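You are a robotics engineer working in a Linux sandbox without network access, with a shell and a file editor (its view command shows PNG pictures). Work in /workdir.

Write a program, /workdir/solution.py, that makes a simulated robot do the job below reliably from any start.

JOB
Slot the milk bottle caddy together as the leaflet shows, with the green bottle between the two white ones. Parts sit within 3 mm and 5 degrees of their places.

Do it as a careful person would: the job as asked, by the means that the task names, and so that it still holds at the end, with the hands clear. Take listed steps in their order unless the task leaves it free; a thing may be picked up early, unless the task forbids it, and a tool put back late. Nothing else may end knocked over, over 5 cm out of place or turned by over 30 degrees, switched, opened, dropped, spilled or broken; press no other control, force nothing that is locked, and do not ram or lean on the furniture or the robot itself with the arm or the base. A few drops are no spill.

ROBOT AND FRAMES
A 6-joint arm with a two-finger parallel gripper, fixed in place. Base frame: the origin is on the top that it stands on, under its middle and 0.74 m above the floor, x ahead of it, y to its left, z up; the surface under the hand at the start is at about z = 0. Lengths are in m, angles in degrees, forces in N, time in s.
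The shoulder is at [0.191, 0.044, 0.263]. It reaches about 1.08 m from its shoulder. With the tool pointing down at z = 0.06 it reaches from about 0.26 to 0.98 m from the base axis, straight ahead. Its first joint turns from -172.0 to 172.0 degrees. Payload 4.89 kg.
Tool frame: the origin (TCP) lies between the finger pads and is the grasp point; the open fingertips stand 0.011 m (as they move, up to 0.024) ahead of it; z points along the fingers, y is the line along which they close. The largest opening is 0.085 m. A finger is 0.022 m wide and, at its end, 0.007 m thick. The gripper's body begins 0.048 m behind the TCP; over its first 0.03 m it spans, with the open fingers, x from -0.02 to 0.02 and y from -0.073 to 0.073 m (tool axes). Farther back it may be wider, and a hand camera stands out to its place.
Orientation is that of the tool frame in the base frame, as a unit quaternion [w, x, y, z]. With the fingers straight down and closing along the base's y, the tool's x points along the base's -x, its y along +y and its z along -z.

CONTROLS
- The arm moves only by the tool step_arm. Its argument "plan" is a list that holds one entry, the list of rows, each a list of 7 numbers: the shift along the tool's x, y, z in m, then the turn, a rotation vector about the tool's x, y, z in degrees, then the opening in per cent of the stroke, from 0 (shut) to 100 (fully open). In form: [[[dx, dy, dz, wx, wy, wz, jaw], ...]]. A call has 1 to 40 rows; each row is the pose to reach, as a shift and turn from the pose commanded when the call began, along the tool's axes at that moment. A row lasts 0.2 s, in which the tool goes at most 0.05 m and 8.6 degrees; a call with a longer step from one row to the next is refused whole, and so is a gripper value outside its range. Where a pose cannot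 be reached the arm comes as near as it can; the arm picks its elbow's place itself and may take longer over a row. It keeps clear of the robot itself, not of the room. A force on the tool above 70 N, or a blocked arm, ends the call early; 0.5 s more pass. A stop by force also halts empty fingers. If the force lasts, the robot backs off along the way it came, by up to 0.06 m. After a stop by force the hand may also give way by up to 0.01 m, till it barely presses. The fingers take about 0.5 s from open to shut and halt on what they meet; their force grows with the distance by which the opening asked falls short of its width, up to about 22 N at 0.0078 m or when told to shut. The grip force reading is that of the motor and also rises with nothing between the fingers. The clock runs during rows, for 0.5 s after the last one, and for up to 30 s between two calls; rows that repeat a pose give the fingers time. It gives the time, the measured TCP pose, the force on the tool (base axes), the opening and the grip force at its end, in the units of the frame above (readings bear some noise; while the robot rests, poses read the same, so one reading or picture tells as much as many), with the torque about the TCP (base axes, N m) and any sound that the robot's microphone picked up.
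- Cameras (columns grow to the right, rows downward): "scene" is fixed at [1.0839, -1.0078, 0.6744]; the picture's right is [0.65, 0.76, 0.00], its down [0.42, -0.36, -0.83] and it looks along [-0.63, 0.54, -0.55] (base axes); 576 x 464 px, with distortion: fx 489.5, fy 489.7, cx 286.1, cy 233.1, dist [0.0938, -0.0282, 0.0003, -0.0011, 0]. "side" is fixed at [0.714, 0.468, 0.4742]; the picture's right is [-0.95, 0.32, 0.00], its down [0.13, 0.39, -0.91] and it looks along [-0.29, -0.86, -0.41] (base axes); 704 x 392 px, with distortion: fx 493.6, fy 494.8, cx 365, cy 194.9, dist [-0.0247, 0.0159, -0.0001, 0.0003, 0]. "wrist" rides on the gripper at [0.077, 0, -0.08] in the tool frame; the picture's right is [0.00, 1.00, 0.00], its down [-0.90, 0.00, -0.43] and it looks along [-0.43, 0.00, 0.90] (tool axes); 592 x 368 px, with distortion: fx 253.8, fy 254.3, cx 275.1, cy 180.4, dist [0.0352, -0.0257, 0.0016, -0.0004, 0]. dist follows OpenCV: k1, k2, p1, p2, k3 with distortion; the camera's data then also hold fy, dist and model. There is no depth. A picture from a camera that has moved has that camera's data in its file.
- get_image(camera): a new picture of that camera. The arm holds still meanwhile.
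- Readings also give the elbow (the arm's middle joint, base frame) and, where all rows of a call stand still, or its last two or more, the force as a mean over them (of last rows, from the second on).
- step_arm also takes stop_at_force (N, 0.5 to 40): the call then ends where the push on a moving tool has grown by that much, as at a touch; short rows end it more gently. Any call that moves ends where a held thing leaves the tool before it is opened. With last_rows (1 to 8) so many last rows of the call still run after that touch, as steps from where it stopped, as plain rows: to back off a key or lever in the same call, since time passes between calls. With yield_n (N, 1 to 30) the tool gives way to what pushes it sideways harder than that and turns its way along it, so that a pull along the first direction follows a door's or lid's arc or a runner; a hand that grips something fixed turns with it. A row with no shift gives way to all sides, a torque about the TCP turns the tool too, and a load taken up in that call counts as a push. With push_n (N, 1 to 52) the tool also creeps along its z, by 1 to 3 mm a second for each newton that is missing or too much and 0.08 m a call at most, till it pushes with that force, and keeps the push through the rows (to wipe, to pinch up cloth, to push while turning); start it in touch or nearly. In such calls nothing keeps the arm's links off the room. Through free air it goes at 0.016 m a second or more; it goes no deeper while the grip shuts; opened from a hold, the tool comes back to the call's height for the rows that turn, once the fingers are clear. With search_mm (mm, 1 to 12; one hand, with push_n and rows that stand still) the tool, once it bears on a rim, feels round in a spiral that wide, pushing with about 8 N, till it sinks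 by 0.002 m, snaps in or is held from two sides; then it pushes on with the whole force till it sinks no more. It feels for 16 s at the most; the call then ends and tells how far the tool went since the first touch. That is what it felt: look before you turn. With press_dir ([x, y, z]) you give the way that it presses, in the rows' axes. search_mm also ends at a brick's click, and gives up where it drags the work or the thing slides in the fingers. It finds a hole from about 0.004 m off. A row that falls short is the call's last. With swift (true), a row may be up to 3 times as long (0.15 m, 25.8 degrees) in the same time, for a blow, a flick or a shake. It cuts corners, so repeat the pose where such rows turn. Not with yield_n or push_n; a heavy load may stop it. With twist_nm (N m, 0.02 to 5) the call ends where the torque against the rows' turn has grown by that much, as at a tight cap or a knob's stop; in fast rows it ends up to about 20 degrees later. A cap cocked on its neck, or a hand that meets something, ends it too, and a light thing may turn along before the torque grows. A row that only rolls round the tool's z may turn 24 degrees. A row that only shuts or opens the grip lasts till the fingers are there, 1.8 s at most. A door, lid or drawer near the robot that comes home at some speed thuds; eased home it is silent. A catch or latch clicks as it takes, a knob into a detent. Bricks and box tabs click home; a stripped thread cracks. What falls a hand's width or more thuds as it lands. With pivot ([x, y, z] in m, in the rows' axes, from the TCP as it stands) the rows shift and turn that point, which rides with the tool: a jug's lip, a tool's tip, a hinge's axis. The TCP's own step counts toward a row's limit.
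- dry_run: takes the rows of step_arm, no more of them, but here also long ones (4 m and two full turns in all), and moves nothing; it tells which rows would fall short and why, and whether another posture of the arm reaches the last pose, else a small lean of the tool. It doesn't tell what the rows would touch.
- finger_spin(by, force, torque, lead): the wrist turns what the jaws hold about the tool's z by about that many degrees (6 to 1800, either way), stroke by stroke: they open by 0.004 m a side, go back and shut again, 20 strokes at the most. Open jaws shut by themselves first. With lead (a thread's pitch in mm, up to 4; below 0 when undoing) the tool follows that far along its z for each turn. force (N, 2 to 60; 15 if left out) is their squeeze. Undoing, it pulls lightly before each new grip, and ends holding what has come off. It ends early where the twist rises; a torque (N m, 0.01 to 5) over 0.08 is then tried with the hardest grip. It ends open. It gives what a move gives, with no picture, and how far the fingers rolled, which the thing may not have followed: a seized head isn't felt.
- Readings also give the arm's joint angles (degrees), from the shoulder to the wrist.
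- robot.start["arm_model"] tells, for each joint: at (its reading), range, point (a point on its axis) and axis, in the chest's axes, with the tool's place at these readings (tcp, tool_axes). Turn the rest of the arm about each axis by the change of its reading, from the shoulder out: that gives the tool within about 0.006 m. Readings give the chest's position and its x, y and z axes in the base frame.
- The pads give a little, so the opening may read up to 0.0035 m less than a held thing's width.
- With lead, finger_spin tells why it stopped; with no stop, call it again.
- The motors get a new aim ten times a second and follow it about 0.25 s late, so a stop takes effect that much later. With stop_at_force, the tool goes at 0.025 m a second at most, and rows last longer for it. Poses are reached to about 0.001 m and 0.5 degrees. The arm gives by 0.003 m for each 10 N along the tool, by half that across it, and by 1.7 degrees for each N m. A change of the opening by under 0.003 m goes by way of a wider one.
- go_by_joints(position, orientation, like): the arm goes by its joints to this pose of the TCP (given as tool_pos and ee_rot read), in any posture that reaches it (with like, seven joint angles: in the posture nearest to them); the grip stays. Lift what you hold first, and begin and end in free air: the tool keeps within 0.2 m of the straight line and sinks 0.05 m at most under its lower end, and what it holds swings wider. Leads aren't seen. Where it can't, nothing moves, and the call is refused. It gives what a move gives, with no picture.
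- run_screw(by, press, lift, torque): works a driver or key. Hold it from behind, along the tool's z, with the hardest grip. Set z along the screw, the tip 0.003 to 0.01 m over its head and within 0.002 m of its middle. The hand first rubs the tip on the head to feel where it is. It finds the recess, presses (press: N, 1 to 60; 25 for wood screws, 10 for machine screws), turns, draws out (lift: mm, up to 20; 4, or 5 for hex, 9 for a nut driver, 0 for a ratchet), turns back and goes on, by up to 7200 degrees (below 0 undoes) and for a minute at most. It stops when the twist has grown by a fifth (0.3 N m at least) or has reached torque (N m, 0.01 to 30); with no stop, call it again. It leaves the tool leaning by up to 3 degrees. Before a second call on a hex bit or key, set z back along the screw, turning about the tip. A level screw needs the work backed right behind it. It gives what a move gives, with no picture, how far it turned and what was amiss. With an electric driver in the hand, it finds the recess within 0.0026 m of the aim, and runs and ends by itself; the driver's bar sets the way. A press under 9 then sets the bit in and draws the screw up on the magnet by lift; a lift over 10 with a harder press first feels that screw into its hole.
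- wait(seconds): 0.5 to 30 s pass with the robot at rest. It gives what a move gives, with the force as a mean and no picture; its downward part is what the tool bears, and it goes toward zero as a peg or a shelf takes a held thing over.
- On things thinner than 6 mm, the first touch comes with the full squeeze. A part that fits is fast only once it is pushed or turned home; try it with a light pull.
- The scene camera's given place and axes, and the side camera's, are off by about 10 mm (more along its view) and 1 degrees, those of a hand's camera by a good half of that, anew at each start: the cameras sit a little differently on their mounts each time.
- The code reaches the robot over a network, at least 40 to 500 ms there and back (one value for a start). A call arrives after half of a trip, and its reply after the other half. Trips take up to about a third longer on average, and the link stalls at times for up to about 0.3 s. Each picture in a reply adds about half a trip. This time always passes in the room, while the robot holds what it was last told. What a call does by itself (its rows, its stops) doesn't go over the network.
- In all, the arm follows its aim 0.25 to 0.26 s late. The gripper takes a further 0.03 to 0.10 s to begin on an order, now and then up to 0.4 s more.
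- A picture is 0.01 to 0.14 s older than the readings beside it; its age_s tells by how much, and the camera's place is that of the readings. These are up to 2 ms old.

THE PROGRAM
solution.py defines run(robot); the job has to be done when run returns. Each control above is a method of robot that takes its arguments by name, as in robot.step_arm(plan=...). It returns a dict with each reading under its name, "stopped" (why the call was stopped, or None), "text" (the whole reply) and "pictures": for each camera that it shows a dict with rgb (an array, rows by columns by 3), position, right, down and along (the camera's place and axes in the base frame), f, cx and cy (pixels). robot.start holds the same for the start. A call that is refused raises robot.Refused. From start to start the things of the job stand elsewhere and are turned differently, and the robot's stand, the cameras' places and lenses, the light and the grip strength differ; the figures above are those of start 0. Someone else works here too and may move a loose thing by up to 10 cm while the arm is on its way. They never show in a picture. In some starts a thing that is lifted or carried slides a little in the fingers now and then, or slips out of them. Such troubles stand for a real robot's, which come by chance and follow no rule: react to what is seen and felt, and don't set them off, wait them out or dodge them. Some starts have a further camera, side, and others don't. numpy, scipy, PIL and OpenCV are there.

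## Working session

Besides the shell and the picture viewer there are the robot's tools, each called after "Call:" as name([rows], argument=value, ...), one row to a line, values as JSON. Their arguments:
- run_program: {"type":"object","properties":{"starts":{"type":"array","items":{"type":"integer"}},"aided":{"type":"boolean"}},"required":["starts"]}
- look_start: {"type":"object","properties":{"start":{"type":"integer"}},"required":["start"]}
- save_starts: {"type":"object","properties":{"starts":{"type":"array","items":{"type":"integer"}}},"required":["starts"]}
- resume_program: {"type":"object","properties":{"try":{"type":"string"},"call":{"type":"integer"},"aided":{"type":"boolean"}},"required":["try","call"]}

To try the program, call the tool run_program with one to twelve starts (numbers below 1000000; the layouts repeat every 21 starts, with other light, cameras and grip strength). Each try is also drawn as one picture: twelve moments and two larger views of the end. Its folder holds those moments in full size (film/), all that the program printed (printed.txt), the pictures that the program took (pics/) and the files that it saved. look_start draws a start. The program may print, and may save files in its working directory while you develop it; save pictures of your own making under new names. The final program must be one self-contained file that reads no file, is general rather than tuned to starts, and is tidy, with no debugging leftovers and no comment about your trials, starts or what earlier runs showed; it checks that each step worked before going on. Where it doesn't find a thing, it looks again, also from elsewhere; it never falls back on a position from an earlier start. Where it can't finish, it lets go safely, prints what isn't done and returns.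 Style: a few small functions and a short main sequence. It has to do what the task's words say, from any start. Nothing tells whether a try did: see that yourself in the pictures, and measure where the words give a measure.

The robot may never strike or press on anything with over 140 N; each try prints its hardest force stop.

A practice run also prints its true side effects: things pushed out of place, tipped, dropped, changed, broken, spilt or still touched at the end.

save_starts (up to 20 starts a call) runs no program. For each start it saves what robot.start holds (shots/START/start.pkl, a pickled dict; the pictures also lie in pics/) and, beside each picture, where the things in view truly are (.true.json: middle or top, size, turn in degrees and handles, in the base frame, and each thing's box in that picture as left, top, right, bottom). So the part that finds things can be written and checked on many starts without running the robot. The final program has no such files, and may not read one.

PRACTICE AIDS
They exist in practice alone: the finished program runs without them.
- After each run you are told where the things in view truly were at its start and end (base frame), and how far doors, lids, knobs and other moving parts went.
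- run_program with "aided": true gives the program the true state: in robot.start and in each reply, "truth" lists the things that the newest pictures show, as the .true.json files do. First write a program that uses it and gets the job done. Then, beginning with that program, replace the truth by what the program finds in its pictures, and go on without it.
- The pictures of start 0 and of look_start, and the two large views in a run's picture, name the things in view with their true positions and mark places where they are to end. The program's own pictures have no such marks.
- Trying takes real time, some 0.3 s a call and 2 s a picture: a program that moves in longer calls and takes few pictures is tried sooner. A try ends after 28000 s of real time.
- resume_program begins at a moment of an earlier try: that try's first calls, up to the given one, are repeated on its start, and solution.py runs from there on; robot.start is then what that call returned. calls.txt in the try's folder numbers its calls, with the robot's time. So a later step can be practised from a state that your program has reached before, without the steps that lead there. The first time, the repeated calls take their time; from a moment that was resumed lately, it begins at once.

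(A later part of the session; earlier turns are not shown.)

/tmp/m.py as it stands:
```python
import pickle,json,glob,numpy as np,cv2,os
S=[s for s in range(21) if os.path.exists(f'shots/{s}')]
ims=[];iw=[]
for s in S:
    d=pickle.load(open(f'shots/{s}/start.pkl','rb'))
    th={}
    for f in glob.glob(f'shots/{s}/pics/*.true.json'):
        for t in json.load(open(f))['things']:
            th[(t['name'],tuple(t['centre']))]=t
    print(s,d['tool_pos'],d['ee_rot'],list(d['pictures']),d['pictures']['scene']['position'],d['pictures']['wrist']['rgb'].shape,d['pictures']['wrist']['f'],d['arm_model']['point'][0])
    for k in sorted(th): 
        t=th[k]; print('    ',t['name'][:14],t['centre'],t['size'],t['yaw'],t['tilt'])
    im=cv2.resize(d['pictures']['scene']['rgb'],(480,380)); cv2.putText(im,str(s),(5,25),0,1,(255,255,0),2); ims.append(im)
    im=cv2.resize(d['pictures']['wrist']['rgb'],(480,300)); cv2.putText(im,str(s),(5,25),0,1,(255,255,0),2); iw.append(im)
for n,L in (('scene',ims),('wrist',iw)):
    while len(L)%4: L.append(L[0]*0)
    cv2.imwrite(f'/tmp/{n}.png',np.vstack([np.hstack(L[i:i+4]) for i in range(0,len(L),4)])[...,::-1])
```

View /tmp/scene.png

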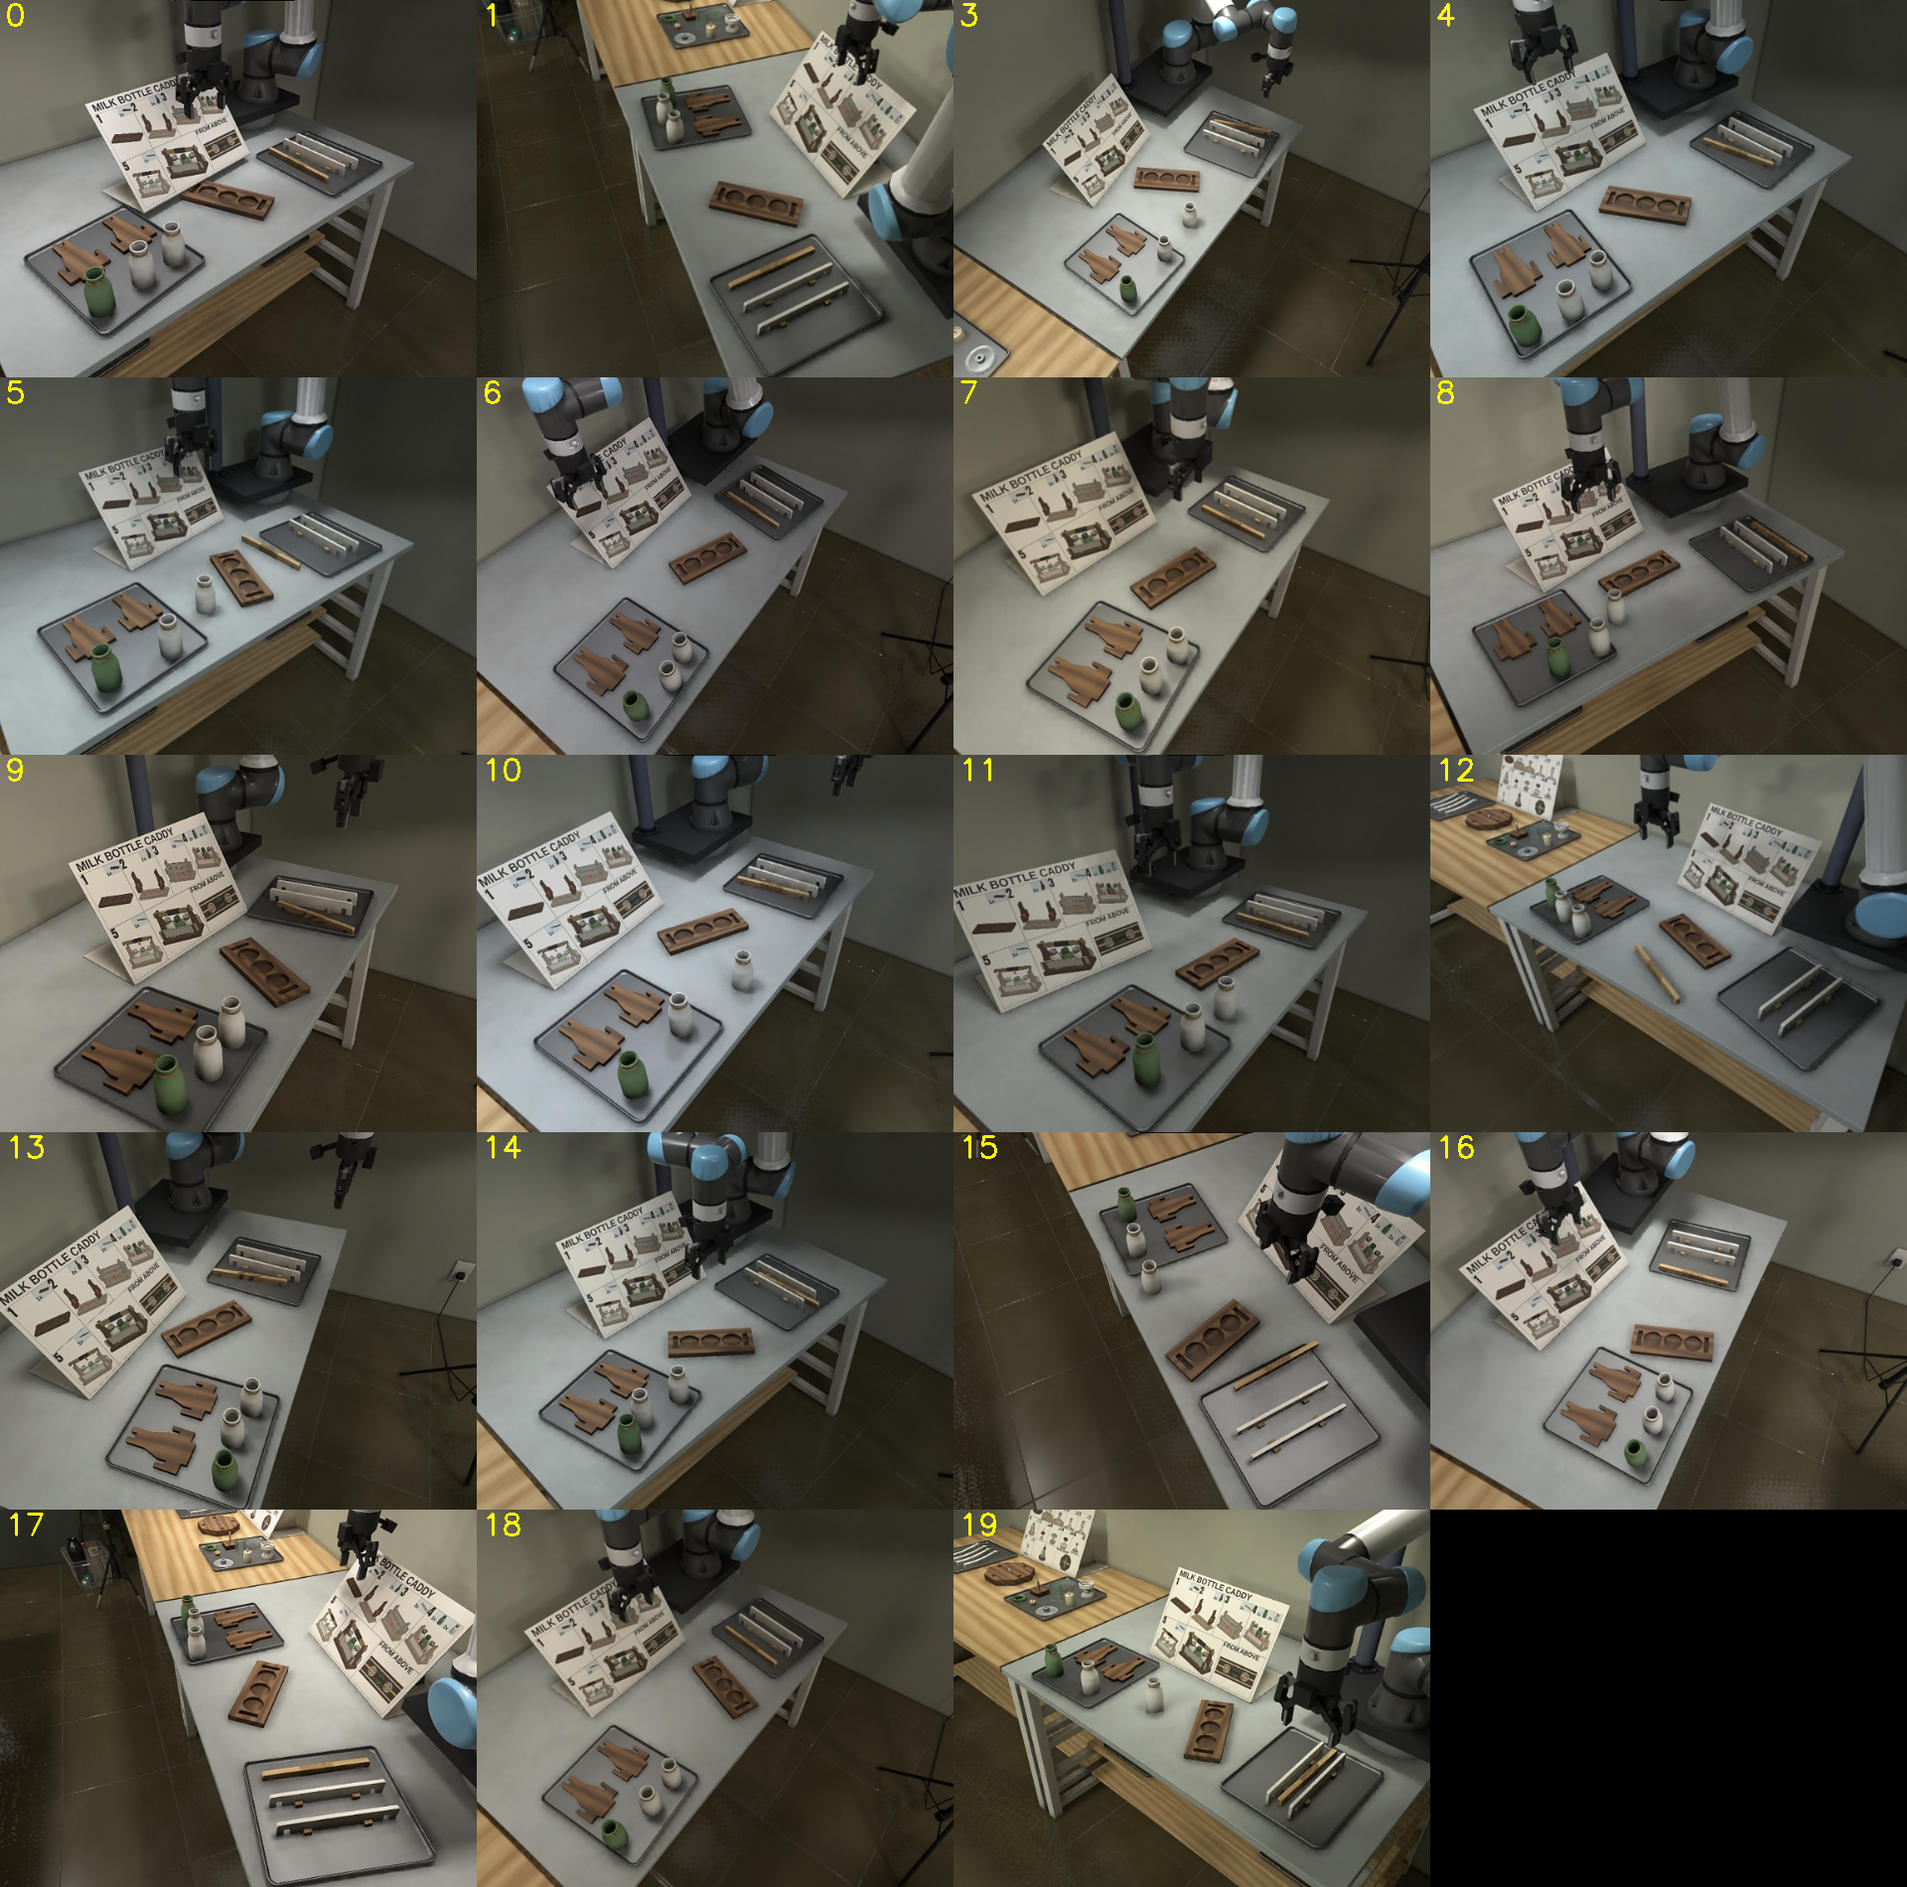

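```bash
cd /workdir; python3 /tmp/m.py | tail -n +125
```

```text
     white milk bot [0.503, -0.549, 0.05] [0.05, 0.05, 0.1] 14.0 0
12 [0.2247, -0.6066, 0.2551] [0.0, 0.0, 1.0, 0.0] ['scene', 'wrist', 'side'] [0.9959 0.009  0.7283] (368, 592, 3) 253.8 [0.06, 0.0, 0.0]
     caddy board tr [0.349, -0.797, 0.007] [0.27, 0.31, 0.014] 83.0 0
     caddy end boar [0.28, -0.853, 0.01] [0.094, 0.012, 0.146] 83.0 90
     caddy end boar [0.296, -0.726, 0.01] [0.094, 0.012, 0.146] 83.0 90
     caddy floor [0.29, -0.42, 0.009] [0.24, 0.094, 0.018] 70.0 0
     caddy handle [0.468, -0.425, 0.011] [0.24, 0.012, 0.022] -114.0 0
     caddy leaflet [-0.005, -0.427, 0.133] [0.42, 0.193, 0.265] 79.0 0
     caddy side rai [0.324, -0.103, 0.024] [0.24, 0.008, 0.04] 166.0 0
     caddy side rai [0.339, -0.045, 0.024] [0.24, 0.008, 0.04] 166.0 0
     green milk bot [0.415, -0.891, 0.054] [0.05, 0.05, 0.1] 79.0 0
     white milk bot [0.443, -0.809, 0.054] [0.05, 0.05, 0.1] 173.0 0
     white milk bot [0.464, -0.711, 0.054] [0.05, 0.05, 0.1] -84.0 0
13 [0.5818, -0.1573, 0.2965] [0.0, 0.0, 1.0, 0.0] ['scene', 'wrist', 'side'] [ 0.6563 -1.1099  0.7863] (368, 592, 3) 253.8 [0.06, 0.0, 0.0]
     caddy end boar [0.364, -0.69, 0.01] [0.094, 0.012, 0.146] 92.0 90
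     caddy end boar [0.368, -0.818, 0.01] [0.094, 0.012, 0.146] 92.0 90
     caddy floor [0.323, -0.466, 0.009] [0.24, 0.094, 0.018] -125.0 0
     caddy handle [0.36, -0.222, 0.015] [0.24, 0.012, 0.022] 7.0 0
     caddy rail tra [0.392, -0.153, 0.009] [0.27, 0.31, 0.018] 87.0 0
     caddy side rai [0.391, -0.173, 0.024] [0.24, 0.008, 0.04] 177.0 0
     caddy side rai [0.394, -0.113, 0.024] [0.24, 0.008, 0.04] 177.0 0
     green milk bot [0.524, -0.835, 0.054] [0.05, 0.05, 0.1] -178.0 0
     white milk bot [0.506, -0.749, 0.054] [0.05, 0.05, 0.1] 142.0 0
     white milk bot [0.52, -0.665, 0.054] [0.05, 0.05, 0.1] -178.0 0
14 [0.4075, -0.4561, 0.2744] [0.0, 0.001, 1.0, 0.0] ['scene', 'wrist', 'side'] [ 1.1253 -1.1912  1.0004] (368, 592, 3) 253.8 [0.06, 0.0, 0.0]
     caddy board tr [0.405, -0.765, 0.007] [0.27, 0.31, 0.014] 103.0 0
     caddy end boar [0.332, -0.716, 0.01] [0.094, 0.012, 0.146] 103.0 90
     caddy end boar [0.36, -0.841, 0.01] [0.094, 0.012, 0.146] 103.0 90
     caddy floor [0.409, -0.453, 0.009] [0.24, 0.094, 0.018] -132.0 0
     caddy handle [0.415, -0.113, 0.015] [0.24, 0.012, 0.022] -179.0 0
     caddy leaflet [0.082, -0.444, 0.133] [0.42, 0.193, 0.265] 91.0 0
     caddy rail tra [0.383, -0.126, 0.009] [0.27, 0.31, 0.018] 89.0 0
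     caddy side rai [0.383, -0.146, 0.024] [0.24, 0.008, 0.04] 179.0 0
     caddy side rai [0.384, -0.086, 0.024] [0.24, 0.008, 0.04] 179.0 0
     green milk bot [0.517, -0.827, 0.054] [0.05, 0.05, 0.1] -167.0 0
     white milk bot [0.48, -0.761, 0.054] [0.05, 0.05, 0.1] 129.0 0
     white milk bot [0.488, -0.649, 0.054] [0.05, 0.05, 0.1] 165.0 0
15 [0.3551, -0.3005, 0.3183] [0.0, 0.001, 1.0, 0.0] ['scene', 'wrist', 'side'] [0.7203 0.0613 0.9114] (368, 592, 3) 253.8 [0.06, 0.0, 0.0]
     caddy end boar [0.342, -0.814, 0.01] [0.094, 0.012, 0.146] 88.0 90
     caddy end boar [0.346, -0.686, 0.01] [0.094, 0.012, 0.146] 88.0 90
     caddy floor [0.451, -0.347, 0.009] [0.24, 0.094, 0.018] 17.0 0
     caddy handle [0.353, -0.212, 0.016] [0.24, 0.012, 0.022] 3.0 0
     caddy leaflet [0.087, -0.468, 0.133] [0.42, 0.193, 0.265] 94.0 0
     caddy rail tra [0.401, -0.096, 0.009] [0.27, 0.31, 0.018] 92.0 0
     caddy side rai [0.4, -0.056, 0.024] [0.24, 0.008, 0.04] -178.0 0
     caddy side rai [0.402, -0.116, 0.024] [0.24, 0.008, 0.04] -178.0 0
     green milk bot [0.479, -0.836, 0.054] [0.05, 0.05, 0.1] -165.0 0
     white milk bot [0.508, -0.697, 0.054] [0.05, 0.05, 0.1] -59.0 0
     white milk bot [0.521, -0.564, 0.05] [0.05, 0.05, 0.1] -92.0 0
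16 [0.1156, -0.457, 0.2705] [0.0, 0.001, 1.0, 0.0] ['scene', 'wrist', 'side'] [ 0.6367 -0.9527  0.899 ] (368, 592, 3) 253.8 [0.06, 0.0, 0.0]
     caddy end boar [0.354, -0.81, 0.01] [0.094, 0.012, 0.146] 89.0 90
     caddy end boar [0.355, -0.682, 0.01] [0.094, 0.012, 0.146] 89.0 90
     caddy floor [0.45, -0.505, 0.009] [0.24, 0.094, 0.018] -161.0 0
     caddy handle [0.397, -0.241, 0.015] [0.24, 0.012, 0.022] 7.0 0
     caddy leaflet [0.051, -0.48, 0.133] [0.42, 0.193, 0.265] 82.0 0
     caddy side rai [0.373, -0.087, 0.024] [0.24, 0.008, 0.04] -172.0 0
     caddy side rai [0.382, -0.146, 0.024] [0.24, 0.008, 0.04] -172.0 0
     green milk bot [0.509, -0.833, 0.054] [0.05, 0.05, 0.1] 179.0 0
     white milk bot [0.498, -0.656, 0.054] [0.05, 0.05, 0.1] 3.0 0
     white milk bot [0.51, -0.748, 0.054] [0.05, 0.05, 0.1] 179.0 0
17 [0.1015, -0.5867, 0.2408] [0.0, 0.001, 1.0, 0.0] ['scene', 'wrist', 'side'] [0.6978 0.2791 0.7155] (368, 592, 3) 253.8 [0.06, 0.0, 0.0]
     caddy board tr [0.419, -0.748, 0.007] [0.27, 0.31, 0.014] 91.0 0
     caddy end boar [0.356, -0.685, 0.01] [0.094, 0.012, 0.146] 91.0 90
     caddy end boar [0.359, -0.813, 0.01] [0.094, 0.012, 0.146] 91.0 90
     caddy floor [0.414, -0.435, 0.009] [0.24, 0.094, 0.018] -128.0 0
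     caddy handle [0.391, -0.151, 0.015] [0.24, 0.012, 0.022] 171.0 0
     caddy leaflet [0.066, -0.456, 0.133] [0.42, 0.193, 0.265] 90.0 0
     caddy side rai [0.402, -0.084, 0.024] [0.24, 0.008, 0.04] 171.0 0
     caddy side rai [0.411, -0.024, 0.024] [0.24, 0.008, 0.04] 171.0 0
     green milk bot [0.516, -0.831, 0.054] [0.05, 0.05, 0.1] -179.0 0
     white milk bot [0.514, -0.746, 0.054] [0.05, 0.05, 0.1] -179.0 0
     white milk bot [0.535, -0.648, 0.054] [0.05, 0.05, 0.1] 145.0 0
18 [0.2155, -0.4575, 0.2873] [0.0, 0.001, 1.0, 0.0] ['scene', 'wrist', 'side'] [ 0.8099 -0.9424  0.9273] (368, 592, 3) 253.8 [0.06, 0.0, 0.0]
     caddy end boar [0.353, -0.722, 0.01] [0.094, 0.012, 0.146] 95.0 90
     caddy end boar [0.363, -0.85, 0.01] [0.094, 0.012, 0.146] 95.0 90
     caddy floor [0.425, -0.344, 0.009] [0.24, 0.094, 0.018] 160.0 0
     caddy handle [0.393, -0.151, 0.015] [0.24, 0.012, 0.022] 170.0 0
     caddy leaflet [0.097, -0.469, 0.133] [0.42, 0.193, 0.265] 89.0 0
     caddy side rai [0.404, -0.084, 0.024] [0.24, 0.008, 0.04] 170.0 0
     caddy side rai [0.414, -0.024, 0.024] [0.24, 0.008, 0.04] 170.0 0
     green milk bot [0.504, -0.88, 0.054] [0.05, 0.05, 0.1] -74.0 0
     white milk bot [0.506, -0.689, 0.054] [0.05, 0.05, 0.1] -175.0 0
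     white milk bot [0.513, -0.773, 0.054] [0.05, 0.05, 0.1] -175.0 0
19 [0.4981, -0.0172, 0.3046] [0.0, 0.0, 1.0, 0.0] ['scene', 'wrist', 'side'] [1.1616 0.3055 0.8969] (368, 592, 3) 253.8 [0.06, 0.0, 0.0]
     caddy end boar [0.298, -0.767, 0.01] [0.094, 0.012, 0.146] 93.0 90
     caddy end boar [0.305, -0.894, 0.01] [0.094, 0.012, 0.146] 93.0 90
     caddy floor [0.345, -0.371, 0.009] [0.24, 0.094, 0.018] 30.0 0
     caddy handle [0.322, -0.079, 0.015] [0.24, 0.012, 0.022] -1.0 0
     caddy rail tra [0.338, -0.085, 0.009] [0.27, 0.31, 0.018] 90.0 0
     caddy side rai [0.338, -0.105, 0.024] [0.24, 0.008, 0.04] -180.0 0
     caddy side rai [0.338, -0.045, 0.024] [0.24, 0.008, 0.04] -180.0 0
     green milk bot [0.462, -0.907, 0.054] [0.05, 0.05, 0.1] -177.0 0
     white milk bot [0.373, -0.556, 0.05] [0.05, 0.05, 0.1] -13.0 0
     white milk bot [0.445, -0.753, 0.054] [0.05, 0.05, 0.1] -116.0 0
```

```bash
cd /workdir; python3 -c "
import cv2
for s,(x0,y0,x1,y1) in {11:(0,100,270,320),7:(0,50,270,280)}.items():
    im=cv2.imread(f'shots/{s}/pics/000_scene.png')[y0:y1,x0:x1]
    cv2.imwrite(f'/tmp/leaf{s}.png',cv2.resize(im,None,fx=5,fy=5,interpolation=cv2.INTER_CUBIC))
"; python3 -c "import scipy,cv2,numpy;print(scipy.__version__,cv2.__version__,numpy.__version__)"; python3 -c "import matplotlib"; python3 -c "import mujoco"
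```

```text
1.16.1 4.12.0 2.3.5Traceback (most recent call last):
  File "<string>", line 1, in <module>
    import matplotlib
ModuleNotFoundError: No module named 'matplotlib'
```

View /tmp/leaf11.png

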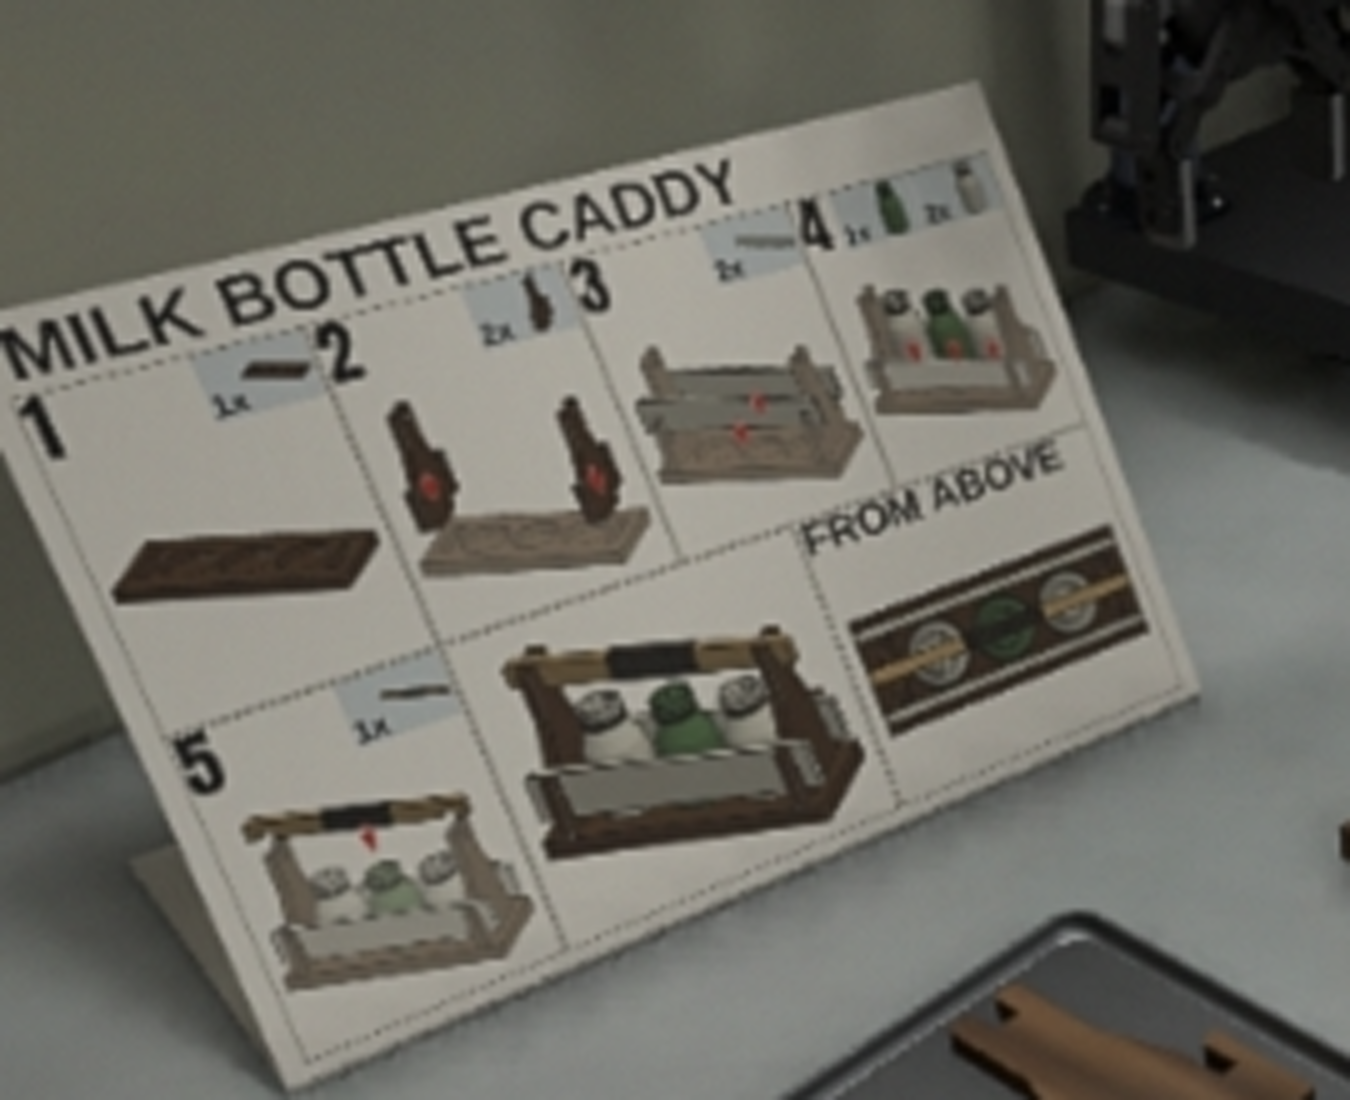

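```bash
mkdir -p /workdir/dev; cd /workdir; cat > dev/base.py <<'E'
import numpy as np, pickle, time
from scipy.spatial.transform import Rotation as Rot
def quatR(q): return Rot.from_quat([q[1],q[2],q[3],q[0]]).as_matrix()
def Rz(a): return Rot.from_euler('z',a,degrees=True).as_matrix()
def Ry(a): return Rot.from_euler('y',a,degrees=True).as_matrix()
DOWN=np.diag([-1.,1,-1])
def tool(yaw,pitch=0): return Rz(yaw)@DOWN@Ry(pitch)
class Arm:
    def __init__(s,robot):
        s.r=robot; s.last=robot.start; s.jaw=100; s.log=[]
    @property
    def p(s): return np.array(s.last['tool_pos'])
    @property
    def R(s): return quatR(s.last['ee_rot'])
    def move(s,p,R=None,jaw=None,step=0.04,turn=8,hold=0,**kw):
        if jaw is not None: s.jaw=jaw
        R=s.R if R is None else R
        d=s.R.T@(np.array(p)-s.p); w=Rot.from_matrix(s.R.T@R).as_rotvec(degrees=True)
        n=int(max(1,np.ceil(np.linalg.norm(d)/step),np.ceil(np.linalg.norm(w)/turn)))
        rows=[[*map(float,d*(i+1)/n),*map(float,w*(i+1)/n),s.jaw] for i in range(n)]
        rows+=[rows[-1]]*hold
        s.last=s.r.step_arm(plan=[rows],**kw)
        return s.last
    def snap(s,cam='wrist',tag=''):
        r=s.r.get_image(camera=cam); s.log.append((tag,cam,r,{k:v for k,v in s.last.items() if k!='pictures'})); return r
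E
cat dev/base.py > solution.py; cat >> solution.py <<'E'
def run(robot):
    a=Arm(robot)
    print(robot.start['truth'])
    T={}
    for t in robot.start['truth']: T.setdefault(t['name'],[]).append(t)
    def view(c,dist,yaw,elev,tag):
        # camera looks at c from dist; elev=0: straight down
        R=tool(yaw,25.6+elev)
        al=R@np.array([-0.432,0,0.902])
        p=np.array(c)-al*dist-R@np.array([0.077,0,-0.08])
        r=a.move(p,R,hold=1)
        print(tag,p.round(4),r['text'],list(r['pictures']) if 'pictures' in r else None)
        r=a.snap(tag=tag); print('   img',r['text'],r.keys())
    f=T['caddy floor'][0]; c=np.array(f['centre'])
    y=f['yaw']-90
    view(c,0.30,y,0,'floor')
    view(c,0.19,y,0,'floor')
    u=np.array([np.cos(np.radians(f['yaw'])),np.sin(np.radians(f['yaw'])),0])
    view(c+u*.09,0.16,y,-10,'floor')
    view(c-u*.09,0.16,y,-10,'floor')
    view(c,0.22,y,-25,'floor')
    view(c,0.25,y+60,-25,'floor')
    view(c,0.25,y-60,-25,'floor')
    view(c,0.35,0,-25,'floor')
    for b in T['caddy end board']:
        c=np.array(b['centre'])
        view(c,0.28,0,-10,'board')
        view(c,0.20,0,-10,'board')
        view(c,0.22,0,-30,'board')
        view(c,0.30,0,-10,'board')
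    c=np.array(T['green milk bottle'][0]['centre'])
    view(c,0.25,0,-10,'bottle')
    view(c,0.22,0,-45,'bottle')
    view([0.4,-0.4,0],0.42,0,-10,'over')
    c=np.array(T['caddy handle'][0]['centre'])
    view(c,0.3,0,-10,'handle')
    view(c,0.22,80,-10,'handle')
    view(c,0.20,85,-45,'handle')
    view(c+[0.08,0,0],0.17,85,-45,'handle')
    view(c+[0.0,0.08,0],0.25,85,-45,'handle')
    view(c+[0.08,0.08,0],0.19,85,-45,'handle')
    view(c+[0.0,0.08,0],0.3,0,-20,'handle')
    view(c+[0.0,0.12,0],0.25,-85,-40,'rail')
    view(c+[0.0,0.12,0],0.20,-85,-65,'rail')
    view(c+[0.08,0.12,0],0.16,-85,-65,'rail')
    pickle.dump(a.log,open('log.pkl','wb'))
E
```

```text
(no output)
```

Call:
run_program(starts=[7], aided=true)

```text
start 7: the program ran to its end; ended at 86 s after 58 calls; force stops 0; side effects: none; picture: runs/003_start7/film.png
truly, at the start (base frame, m): caddy floor middle [0.364, -0.418, 0.009], turned 74.0 degrees; caddy end board middle [0.357, -0.786, 0.01], turned 96.0 degrees; caddy side rail middle [0.393, -0.062, 0.024], turned 175.0 degrees; caddy end board middle [0.344, -0.659, 0.01], turned 96.0 degrees; caddy side rail middle [0.398, -0.002, 0.024], turned 175.0 degrees; caddy handle middle [0.387, -0.129, 0.015], turned 175.0 degrees; white milk bottle middle [0.511, -0.616, 0.054], turned -53.0 degrees; green milk bottle middle [0.514, -0.792, 0.054], turned -174.0 degrees; white milk bottle middle [0.506, -0.708, 0.054], turned -174.0 degrees; caddy leaflet middle [0.049, -0.447, 0.133], turned 81.0 degrees; caddy rail tray middle [0.394, -0.042, 0.009], turned 85.0 degrees
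truly, at the end (base frame, m): caddy floor middle [0.364, -0.418, 0.009], turned 74.0 degrees; caddy end board middle [0.357, -0.786, 0.01], turned 96.0 degrees; caddy side rail middle [0.393, -0.062, 0.024], turned 175.0 degrees; caddy end board middle [0.344, -0.659, 0.01], turned 96.0 degrees; caddy side rail middle [0.398, -0.002, 0.024], turned 175.0 degrees; caddy handle middle [0.387, -0.129, 0.015], turned 175.0 degrees; white milk bottle middle [0.511, -0.616, 0.054], turned -53.0 degrees; green milk bottle middle [0.514, -0.792, 0.054], turned -174.0 degrees; white milk bottle middle [0.506, -0.708, 0.054], turned -174.0 degrees; caddy rail tray middle [0.394, -0.042, 0.009], turned 85.0 degrees
ce: 0.2
joint angles: [-40.9, 13.1, 0.0, 133.9, 135.2, 74.3, -127.4]
elbow: [0.1382, -0.0584, 0.6758]
joints allow a turn about the tool's z of: [300.0, -40.0]
chest position: [0.0001, -0.0002, 0.2632]
chest axes: [[1.0, 0.0, 0.0], [0.0, 1.0, 0.0], [0.0, 0.0, 1.0]] []
   img taken dict_keys(['stopped', 'text', 'taken', 'truth', 'pictures'])
handle [ 0.3533 -0.049   0.2098] t: 76.4
tool_pos: [0.3551, -0.0494, 0.2088]
ee_rot: [-0.047, 0.0, 0.999, 0.001]
ft_force: [0.0, 0.2, -0.3]
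wrist_torque: [0.0, -0.01, -0.02]
finger_gap: 0.085
grasp_force: 0.0
joint angles: [-33.5, -19.3, 0.0, 141.1, 117.2, 92.9, -33.4]
elbow: [-0.0534, 0.0846, 0.6647]
joints allow a turn about the tool's z of: [200.0, -140.0]
chest position: [0.0001, -0.0002, 0.2632]
chest axes: [[1.0, 0.0, 0.0], [0.0, 1.0, 0.0], [0.0, 0.0, 1.0]] []
   img taken dict_keys(['stopped', 'text', 'taken', 'truth', 'pictures'])
rail [0.3812 0.057  0.1482] t: 80.4
tool_pos: [0.3817, 0.0559, 0.1494]
ee_rot: [0.093, 0.669, 0.732, -0.086]
ft_force: [-0.6, 0.4, -0.3]
wrist_torque: [0.01, 0.02, 0.0]
finger_gap: 0.085
grasp_force: 0.1
joint angles: [-3.1, -4.7, 0.0, 146.1, 143.5, 104.5, 81.4]
elbow: [0.026, 0.0084, 0.6884]
joints allow a turn about the tool's z of: [90.0, -250.0]
chest position: [0.0001, -0.0002, 0.2632]
chest axes: [[1.0, 0.0, 0.0], [0.0, 1.0, 0.0], [0.0, 0.0, 1.0]] []
   img taken dict_keys(['stopped', 'text', 'taken', 'truth', 'pictures'])
rail [0.3808 0.0617 0.0866] t: 83.0
tool_pos: [0.3798, 0.062, 0.086]
ee_rot: [0.249, 0.637, 0.694, -0.226]
ft_force: [0.4, 0.1, 0.3]
wrist_torque: [-0.02, 0.01, -0.02]
finger_gap: 0.085
grasp_force: 0.0
joint angles: [14.0, 19.7, 0.0, 144.5, 157.0, 128.7, 101.7]
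elbow: [0.1989, 0.0431, 0.6647]
joints allow a turn about the tool's z of: [70.0, -270.0]
chest position: [0.0001, -0.0002, 0.2632]
chest axes: [[1.0, 0.0, 0.0], [0.0, 1.0, 0.0], [0.0, 0.0, 1.0]] []
   img taken dict_keys(['stopped', 'text', 'taken', 'truth', 'pictures'])
rail [0.464  0.0256 0.0697] t: 85.5
tool_pos: [0.4644, 0.025, 0.0682]
ee_rot: [0.247, 0.636, 0.694, -0.23]
ft_force: [0.2, -0.5, -0.8]
wrist_torque: [0.02, 0.02, -0.01]
finger_gap: 0.085
grasp_force: 0.0
joint angles: [6.3, 28.8, 0.0, 135.7, 163.0, 129.4, 91.8]
elbow: [0.2647, 0.028, 0.6359]
joints allow a turn about the tool's z of: [80.0, -260.0]
chest position: [0.0001, -0.0002, 0.2632]
chest axes: [[1.0, -0.0001, 0.0], [0.0001, 1.0, 0.0], [0.0, 0.0, 1.0]] []
   img taken dict_keys(['stopped', 'text', 'taken', 'truth', 'pictures'])
```

```bash
cd /workdir; ls runs/003_start7 runs/003_start7/pics | head -40; head -c 5000 runs/003_start7/printed.txt; cat runs/003_start7/calls.txt | head; cat > dev/mont.py <<'E'
import sys,cv2,numpy as np
out=sys.argv[1]; cols=int(sys.argv[2]); sc=float(sys.argv[3]); L=[]
for f in sys.argv[4:]:
    im=cv2.imread(f); im=cv2.resize(im,(int(592*sc),int(368*sc)),interpolation=cv2.INTER_CUBIC); cv2.putText(im,f.split('/')[-1][:-4],(5,15),0,.5,(0,255,255),1); L.append(im)
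while len(L)%cols: L.append(L[0]*0)
cv2.imwrite(out,np.vstack([np.hstack(L[i:i+cols]) for i in range(0,len(L),cols)]))
E
python3 dev/mont.py /tmp/a.png 2 1.6 $(ls runs/003_start7/pics/*wrist.png | head -9 | tail -8)
```

```text
runs/003_start7:
calls.txt
film
film.png
log.pkl
pics
printed.txt
solution.py

runs/003_start7/pics:
000_scene.json
000_scene.png
000_side.json
000_side.png
000_wrist.json
000_wrist.png
002_wrist.json
002_wrist.png
004_wrist.json
004_wrist.png
007_wrist.json
007_wrist.png
009_wrist.json
009_wrist.png
012_wrist.json
012_wrist.png
014_wrist.json
014_wrist.png
017_wrist.json
017_wrist.png
019_wrist.json
019_wrist.png
022_wrist.json
022_wrist.png
024_wrist.json
024_wrist.png
026_wrist.json
026_wrist.png
029_wrist.json
029_wrist.png
[{'name': 'caddy floor', 'centre': [0.364, -0.418, 0.009], 'size': [0.24, 0.094, 0.018], 'yaw': 74.0, 'tilt': 0, 'foot_top_z': [0.0, 0.018]}, {'name': 'caddy end board', 'centre': [0.357, -0.786, 0.01], 'size': [0.094, 0.012, 0.146], 'yaw': 96.0, 'tilt': 90, 'foot_top_z': [0.004, 0.016]}, {'name': 'caddy side rail', 'centre': [0.393, -0.062, 0.024], 'size': [0.24, 0.008, 0.04], 'yaw': 175.0, 'tilt': 0, 'foot_top_z': [0.004, 0.044]}, {'name': 'caddy end board', 'centre': [0.344, -0.659, 0.01], 'size': [0.094, 0.012, 0.146], 'yaw': 96.0, 'tilt': 90, 'foot_top_z': [0.004, 0.016]}, {'name': 'caddy side rail', 'centre': [0.398, -0.002, 0.024], 'size': [0.24, 0.008, 0.04], 'yaw': 175.0, 'tilt': 0, 'foot_top_z': [0.004, 0.044]}, {'name': 'caddy handle', 'centre': [0.387, -0.129, 0.015], 'size': [0.24, 0.012, 0.022], 'yaw': 175.0, 'tilt': 0, 'foot_top_z': [0.004, 0.026]}, {'name': 'white milk bottle', 'centre': [0.511, -0.616, 0.054], 'size': [0.05, 0.05, 0.1], 'yaw': -53.0, 'tilt': 0, 'foot_top_z': [0.004, 0.104]}, {'name': 'green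 milk bottle', 'centre': [0.514, -0.792, 0.054], 'size': [0.05, 0.05, 0.1], 'yaw': -174.0, 'tilt': 0, 'foot_top_z': [0.004, 0.104]}, {'name': 'white milk bottle', 'centre': [0.506, -0.708, 0.054], 'size': [0.05, 0.05, 0.1], 'yaw': -174.0, 'tilt': 0, 'foot_top_z': [0.004, 0.104]}, {'name': 'caddy leaflet', 'centre': [0.049, -0.447, 0.133], 'size': [0.42, 0.193, 0.265], 'yaw': 81.0, 'tilt': 0, 'foot_top_z': [0.0, 0.265]}, {'name': 'caddy rail tray', 'centre': [0.394, -0.042, 0.009], 'size': [0.27, 0.31, 0.018], 'yaw': 85.0, 'tilt': 0, 'foot_top_z': [0.0, 0.018]}]
floor [ 0.3976 -0.4276  0.2036] t: 1.8
tool_pos: [0.3987, -0.4273, 0.2024]
ee_rot: [-0.221, 0.137, 0.965, 0.03]
ft_force: [0.1, -0.4, -0.3]
wrist_torque: [0.02, -0.02, -0.01]
finger_gap: 0.085
grasp_force: 0.1
joint angles: [-58.2, 25.6, 0.0, 93.8, 99.8, 107.1, -39.1]
elbow: [0.1627, -0.1516, 0.6469]
joints allow a turn about the tool's z of: [210.0, -130.0]
chest position: [0.0002, -0.0003, 0.2632]
chest axes: [[1.0, 0.0, 0.0], [0.0, 1.0, 0.0], [0.0, 0.0, 1.0]] []
   img taken dict_keys(['stopped', 'text', 'taken', 'truth', 'pictures'])
floor [ 0.3976 -0.4276  0.0936] t: 4.3
tool_pos: [0.3976, -0.426, 0.0913]
ee_rot: [-0.219, 0.133, 0.966, 0.031]
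ft_force: [-0.8, -1.4, -1.1]
wrist_torque: [0.01, 0.01, 0.02]
finger_gap: 0.085
grasp_force: 0.1
joint angles: [-58.4, 34.2, 0.0, 99.5, 114.4, 106.9, -39.8]
elbow: [0.193, -0.2021, 0.6133]
joints allow a turn about the tool's z of: [210.0, -130.0]
chest position: [0.0001, -0.0002, 0.2632]
chest axes: [[1.0, 0.0, 0.0], [0.0, 1.0, 0.0], [0.0, 0.0, 1.0]] []
   img taken dict_keys(['stopped', 'text', 'taken', 'truth', 'pictures'])
floor [ 0.4127 -0.3383  0.0688] t: 6.7
tool_pos: [0.4116, -0.3395, 0.0699]
ee_rot: [-0.133, 0.139, 0.981, 0.021]
ft_force: [-0.4, -0.1, -0.2]
wrist_torque: [0.0, 0.01, 0.01]
finger_gap: 0.085
grasp_force: 0.1
joint angles: [-55.1, 27.8, 0.0, 115.5, 131.0, 99.5, -37.9]
elbow: [0.1751, -0.1598, 0.6393]
joints allow a turn about the tool's z of: [210.0, -130.0]
chest position: [0.0001, -0.0002, 0.2632]
chest axes: [[1.0, 0.0001, 0.0], [-0.0001, 1.0, 0.0], [0.0, 0.0, 1.0]] []
   img taken dict_keys(['stopped', 'text', 'taken', 'truth', 'pictures'])
floor [ 0.3631 -0.5114  0.0688] t: 9.5
tool_pos: [0.3636, -0.5124, 0.0723]
ee_rot: [-0.134, 0.14, 0.981, 0.018]
ft_force: [-0.6, -0.1, 0.3]
wrist_torque: [-0.02, 0.01, -0.03]
finger_gap: 0.085
grasp_force: 0.1
joint angles: [-67.4, 37.1, 0.0, 98.3, 125.6, 102.1, -50.1]
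elbow: [0.1679, -0.2335, 0.6021]
joints allow a turn about the tool's z of: [220.0, -120.0]
chest position: [0.0001, -0.0002, 0.2632]
chest axes: [[1.0, -0.0001, 0.0], [0.0001, 1.0, 0.0], [0.0, 0.0, 1.0]] []
   img taken dict_keys(['stopped', 'text', 'taken', 'truth', 'pictures'])
floor [ 0.3479 -0.4134  0.1276] t: 12.0
tool_pos: [0.3466, -0.4127, 0.1271]
ee_rot: [-0.004, 0.137, 0.991, 0.001]
ft_force: [-0.4, 0.2, 0.8]
wrist_torque: [0.01, -0.03, -0.03]
finger_gap: 0.085
grasp_force: 0.1
joint angles: [-70.5, 18.0, 0.0, 121.5, 139.2, 90.5, -54.8]
elbow: [0.1107, -0.1209, 0.6656]
joints allow a turn about the tool's z of: [230.0, -120.0]
chest position: [0.0001, -0.0001, 0.2632]
chest axes: [[1.0, 0.0001, 0.0], [-0.0001, 1.0, 0.0], [0.0, 0.0, 1.0]] []
   img taken dict_keys(['stopped', 'text', 'taken', 'truth', 'pictures'])
floor [ 0.3428 -0.4385  0.1548] t: 15.4
tool_pos: [0.3446, -0.4392, 0.1547]
ee_rot: [-0.007, -0.376, 0.926, -0.003]
ft_force: [0.3, -0.5, 0.7]
wrist_torque: [0.02, 0.02, -0.01]
finger_gap: 0.085
grasp_force: 0.0
joint angles: [-71.5, 17.0, 0.0, 117.3, 134.7, 90.8, -115.7]
elbow: [0.1063, -0.1171, 0.6681]
joints allow a turn about the tool's z of: [290.0, -60.0]
chest position: [0.0001, -0.0002, 0.2632]
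chest axes: [[1.0, 0.0, 0.0], [0.0, 1.0, 0.0], [0.0, 0.0, 1.0]] []
   img taken dict_keys(['stopped', 'text', 'taken', 'truth', 'pictures'])
floor [ 0.3569 -0.3894  0.1548] t: 20.5
tool_pos: [0.3575, -0.3888, 0.1553]
ee_rot: [-0.004, 0.618, 0.71 1.8 s step_arm
2 2.3 s get_image
3 4.3 s step_arm
4 4.8 s get_image
5 6.7 s step_arm
6 7.2 s get_image
7 9.5 s step_arm
8 10.0 s get_image
9 12.0 s step_arm
10 12.5 s get_image
```

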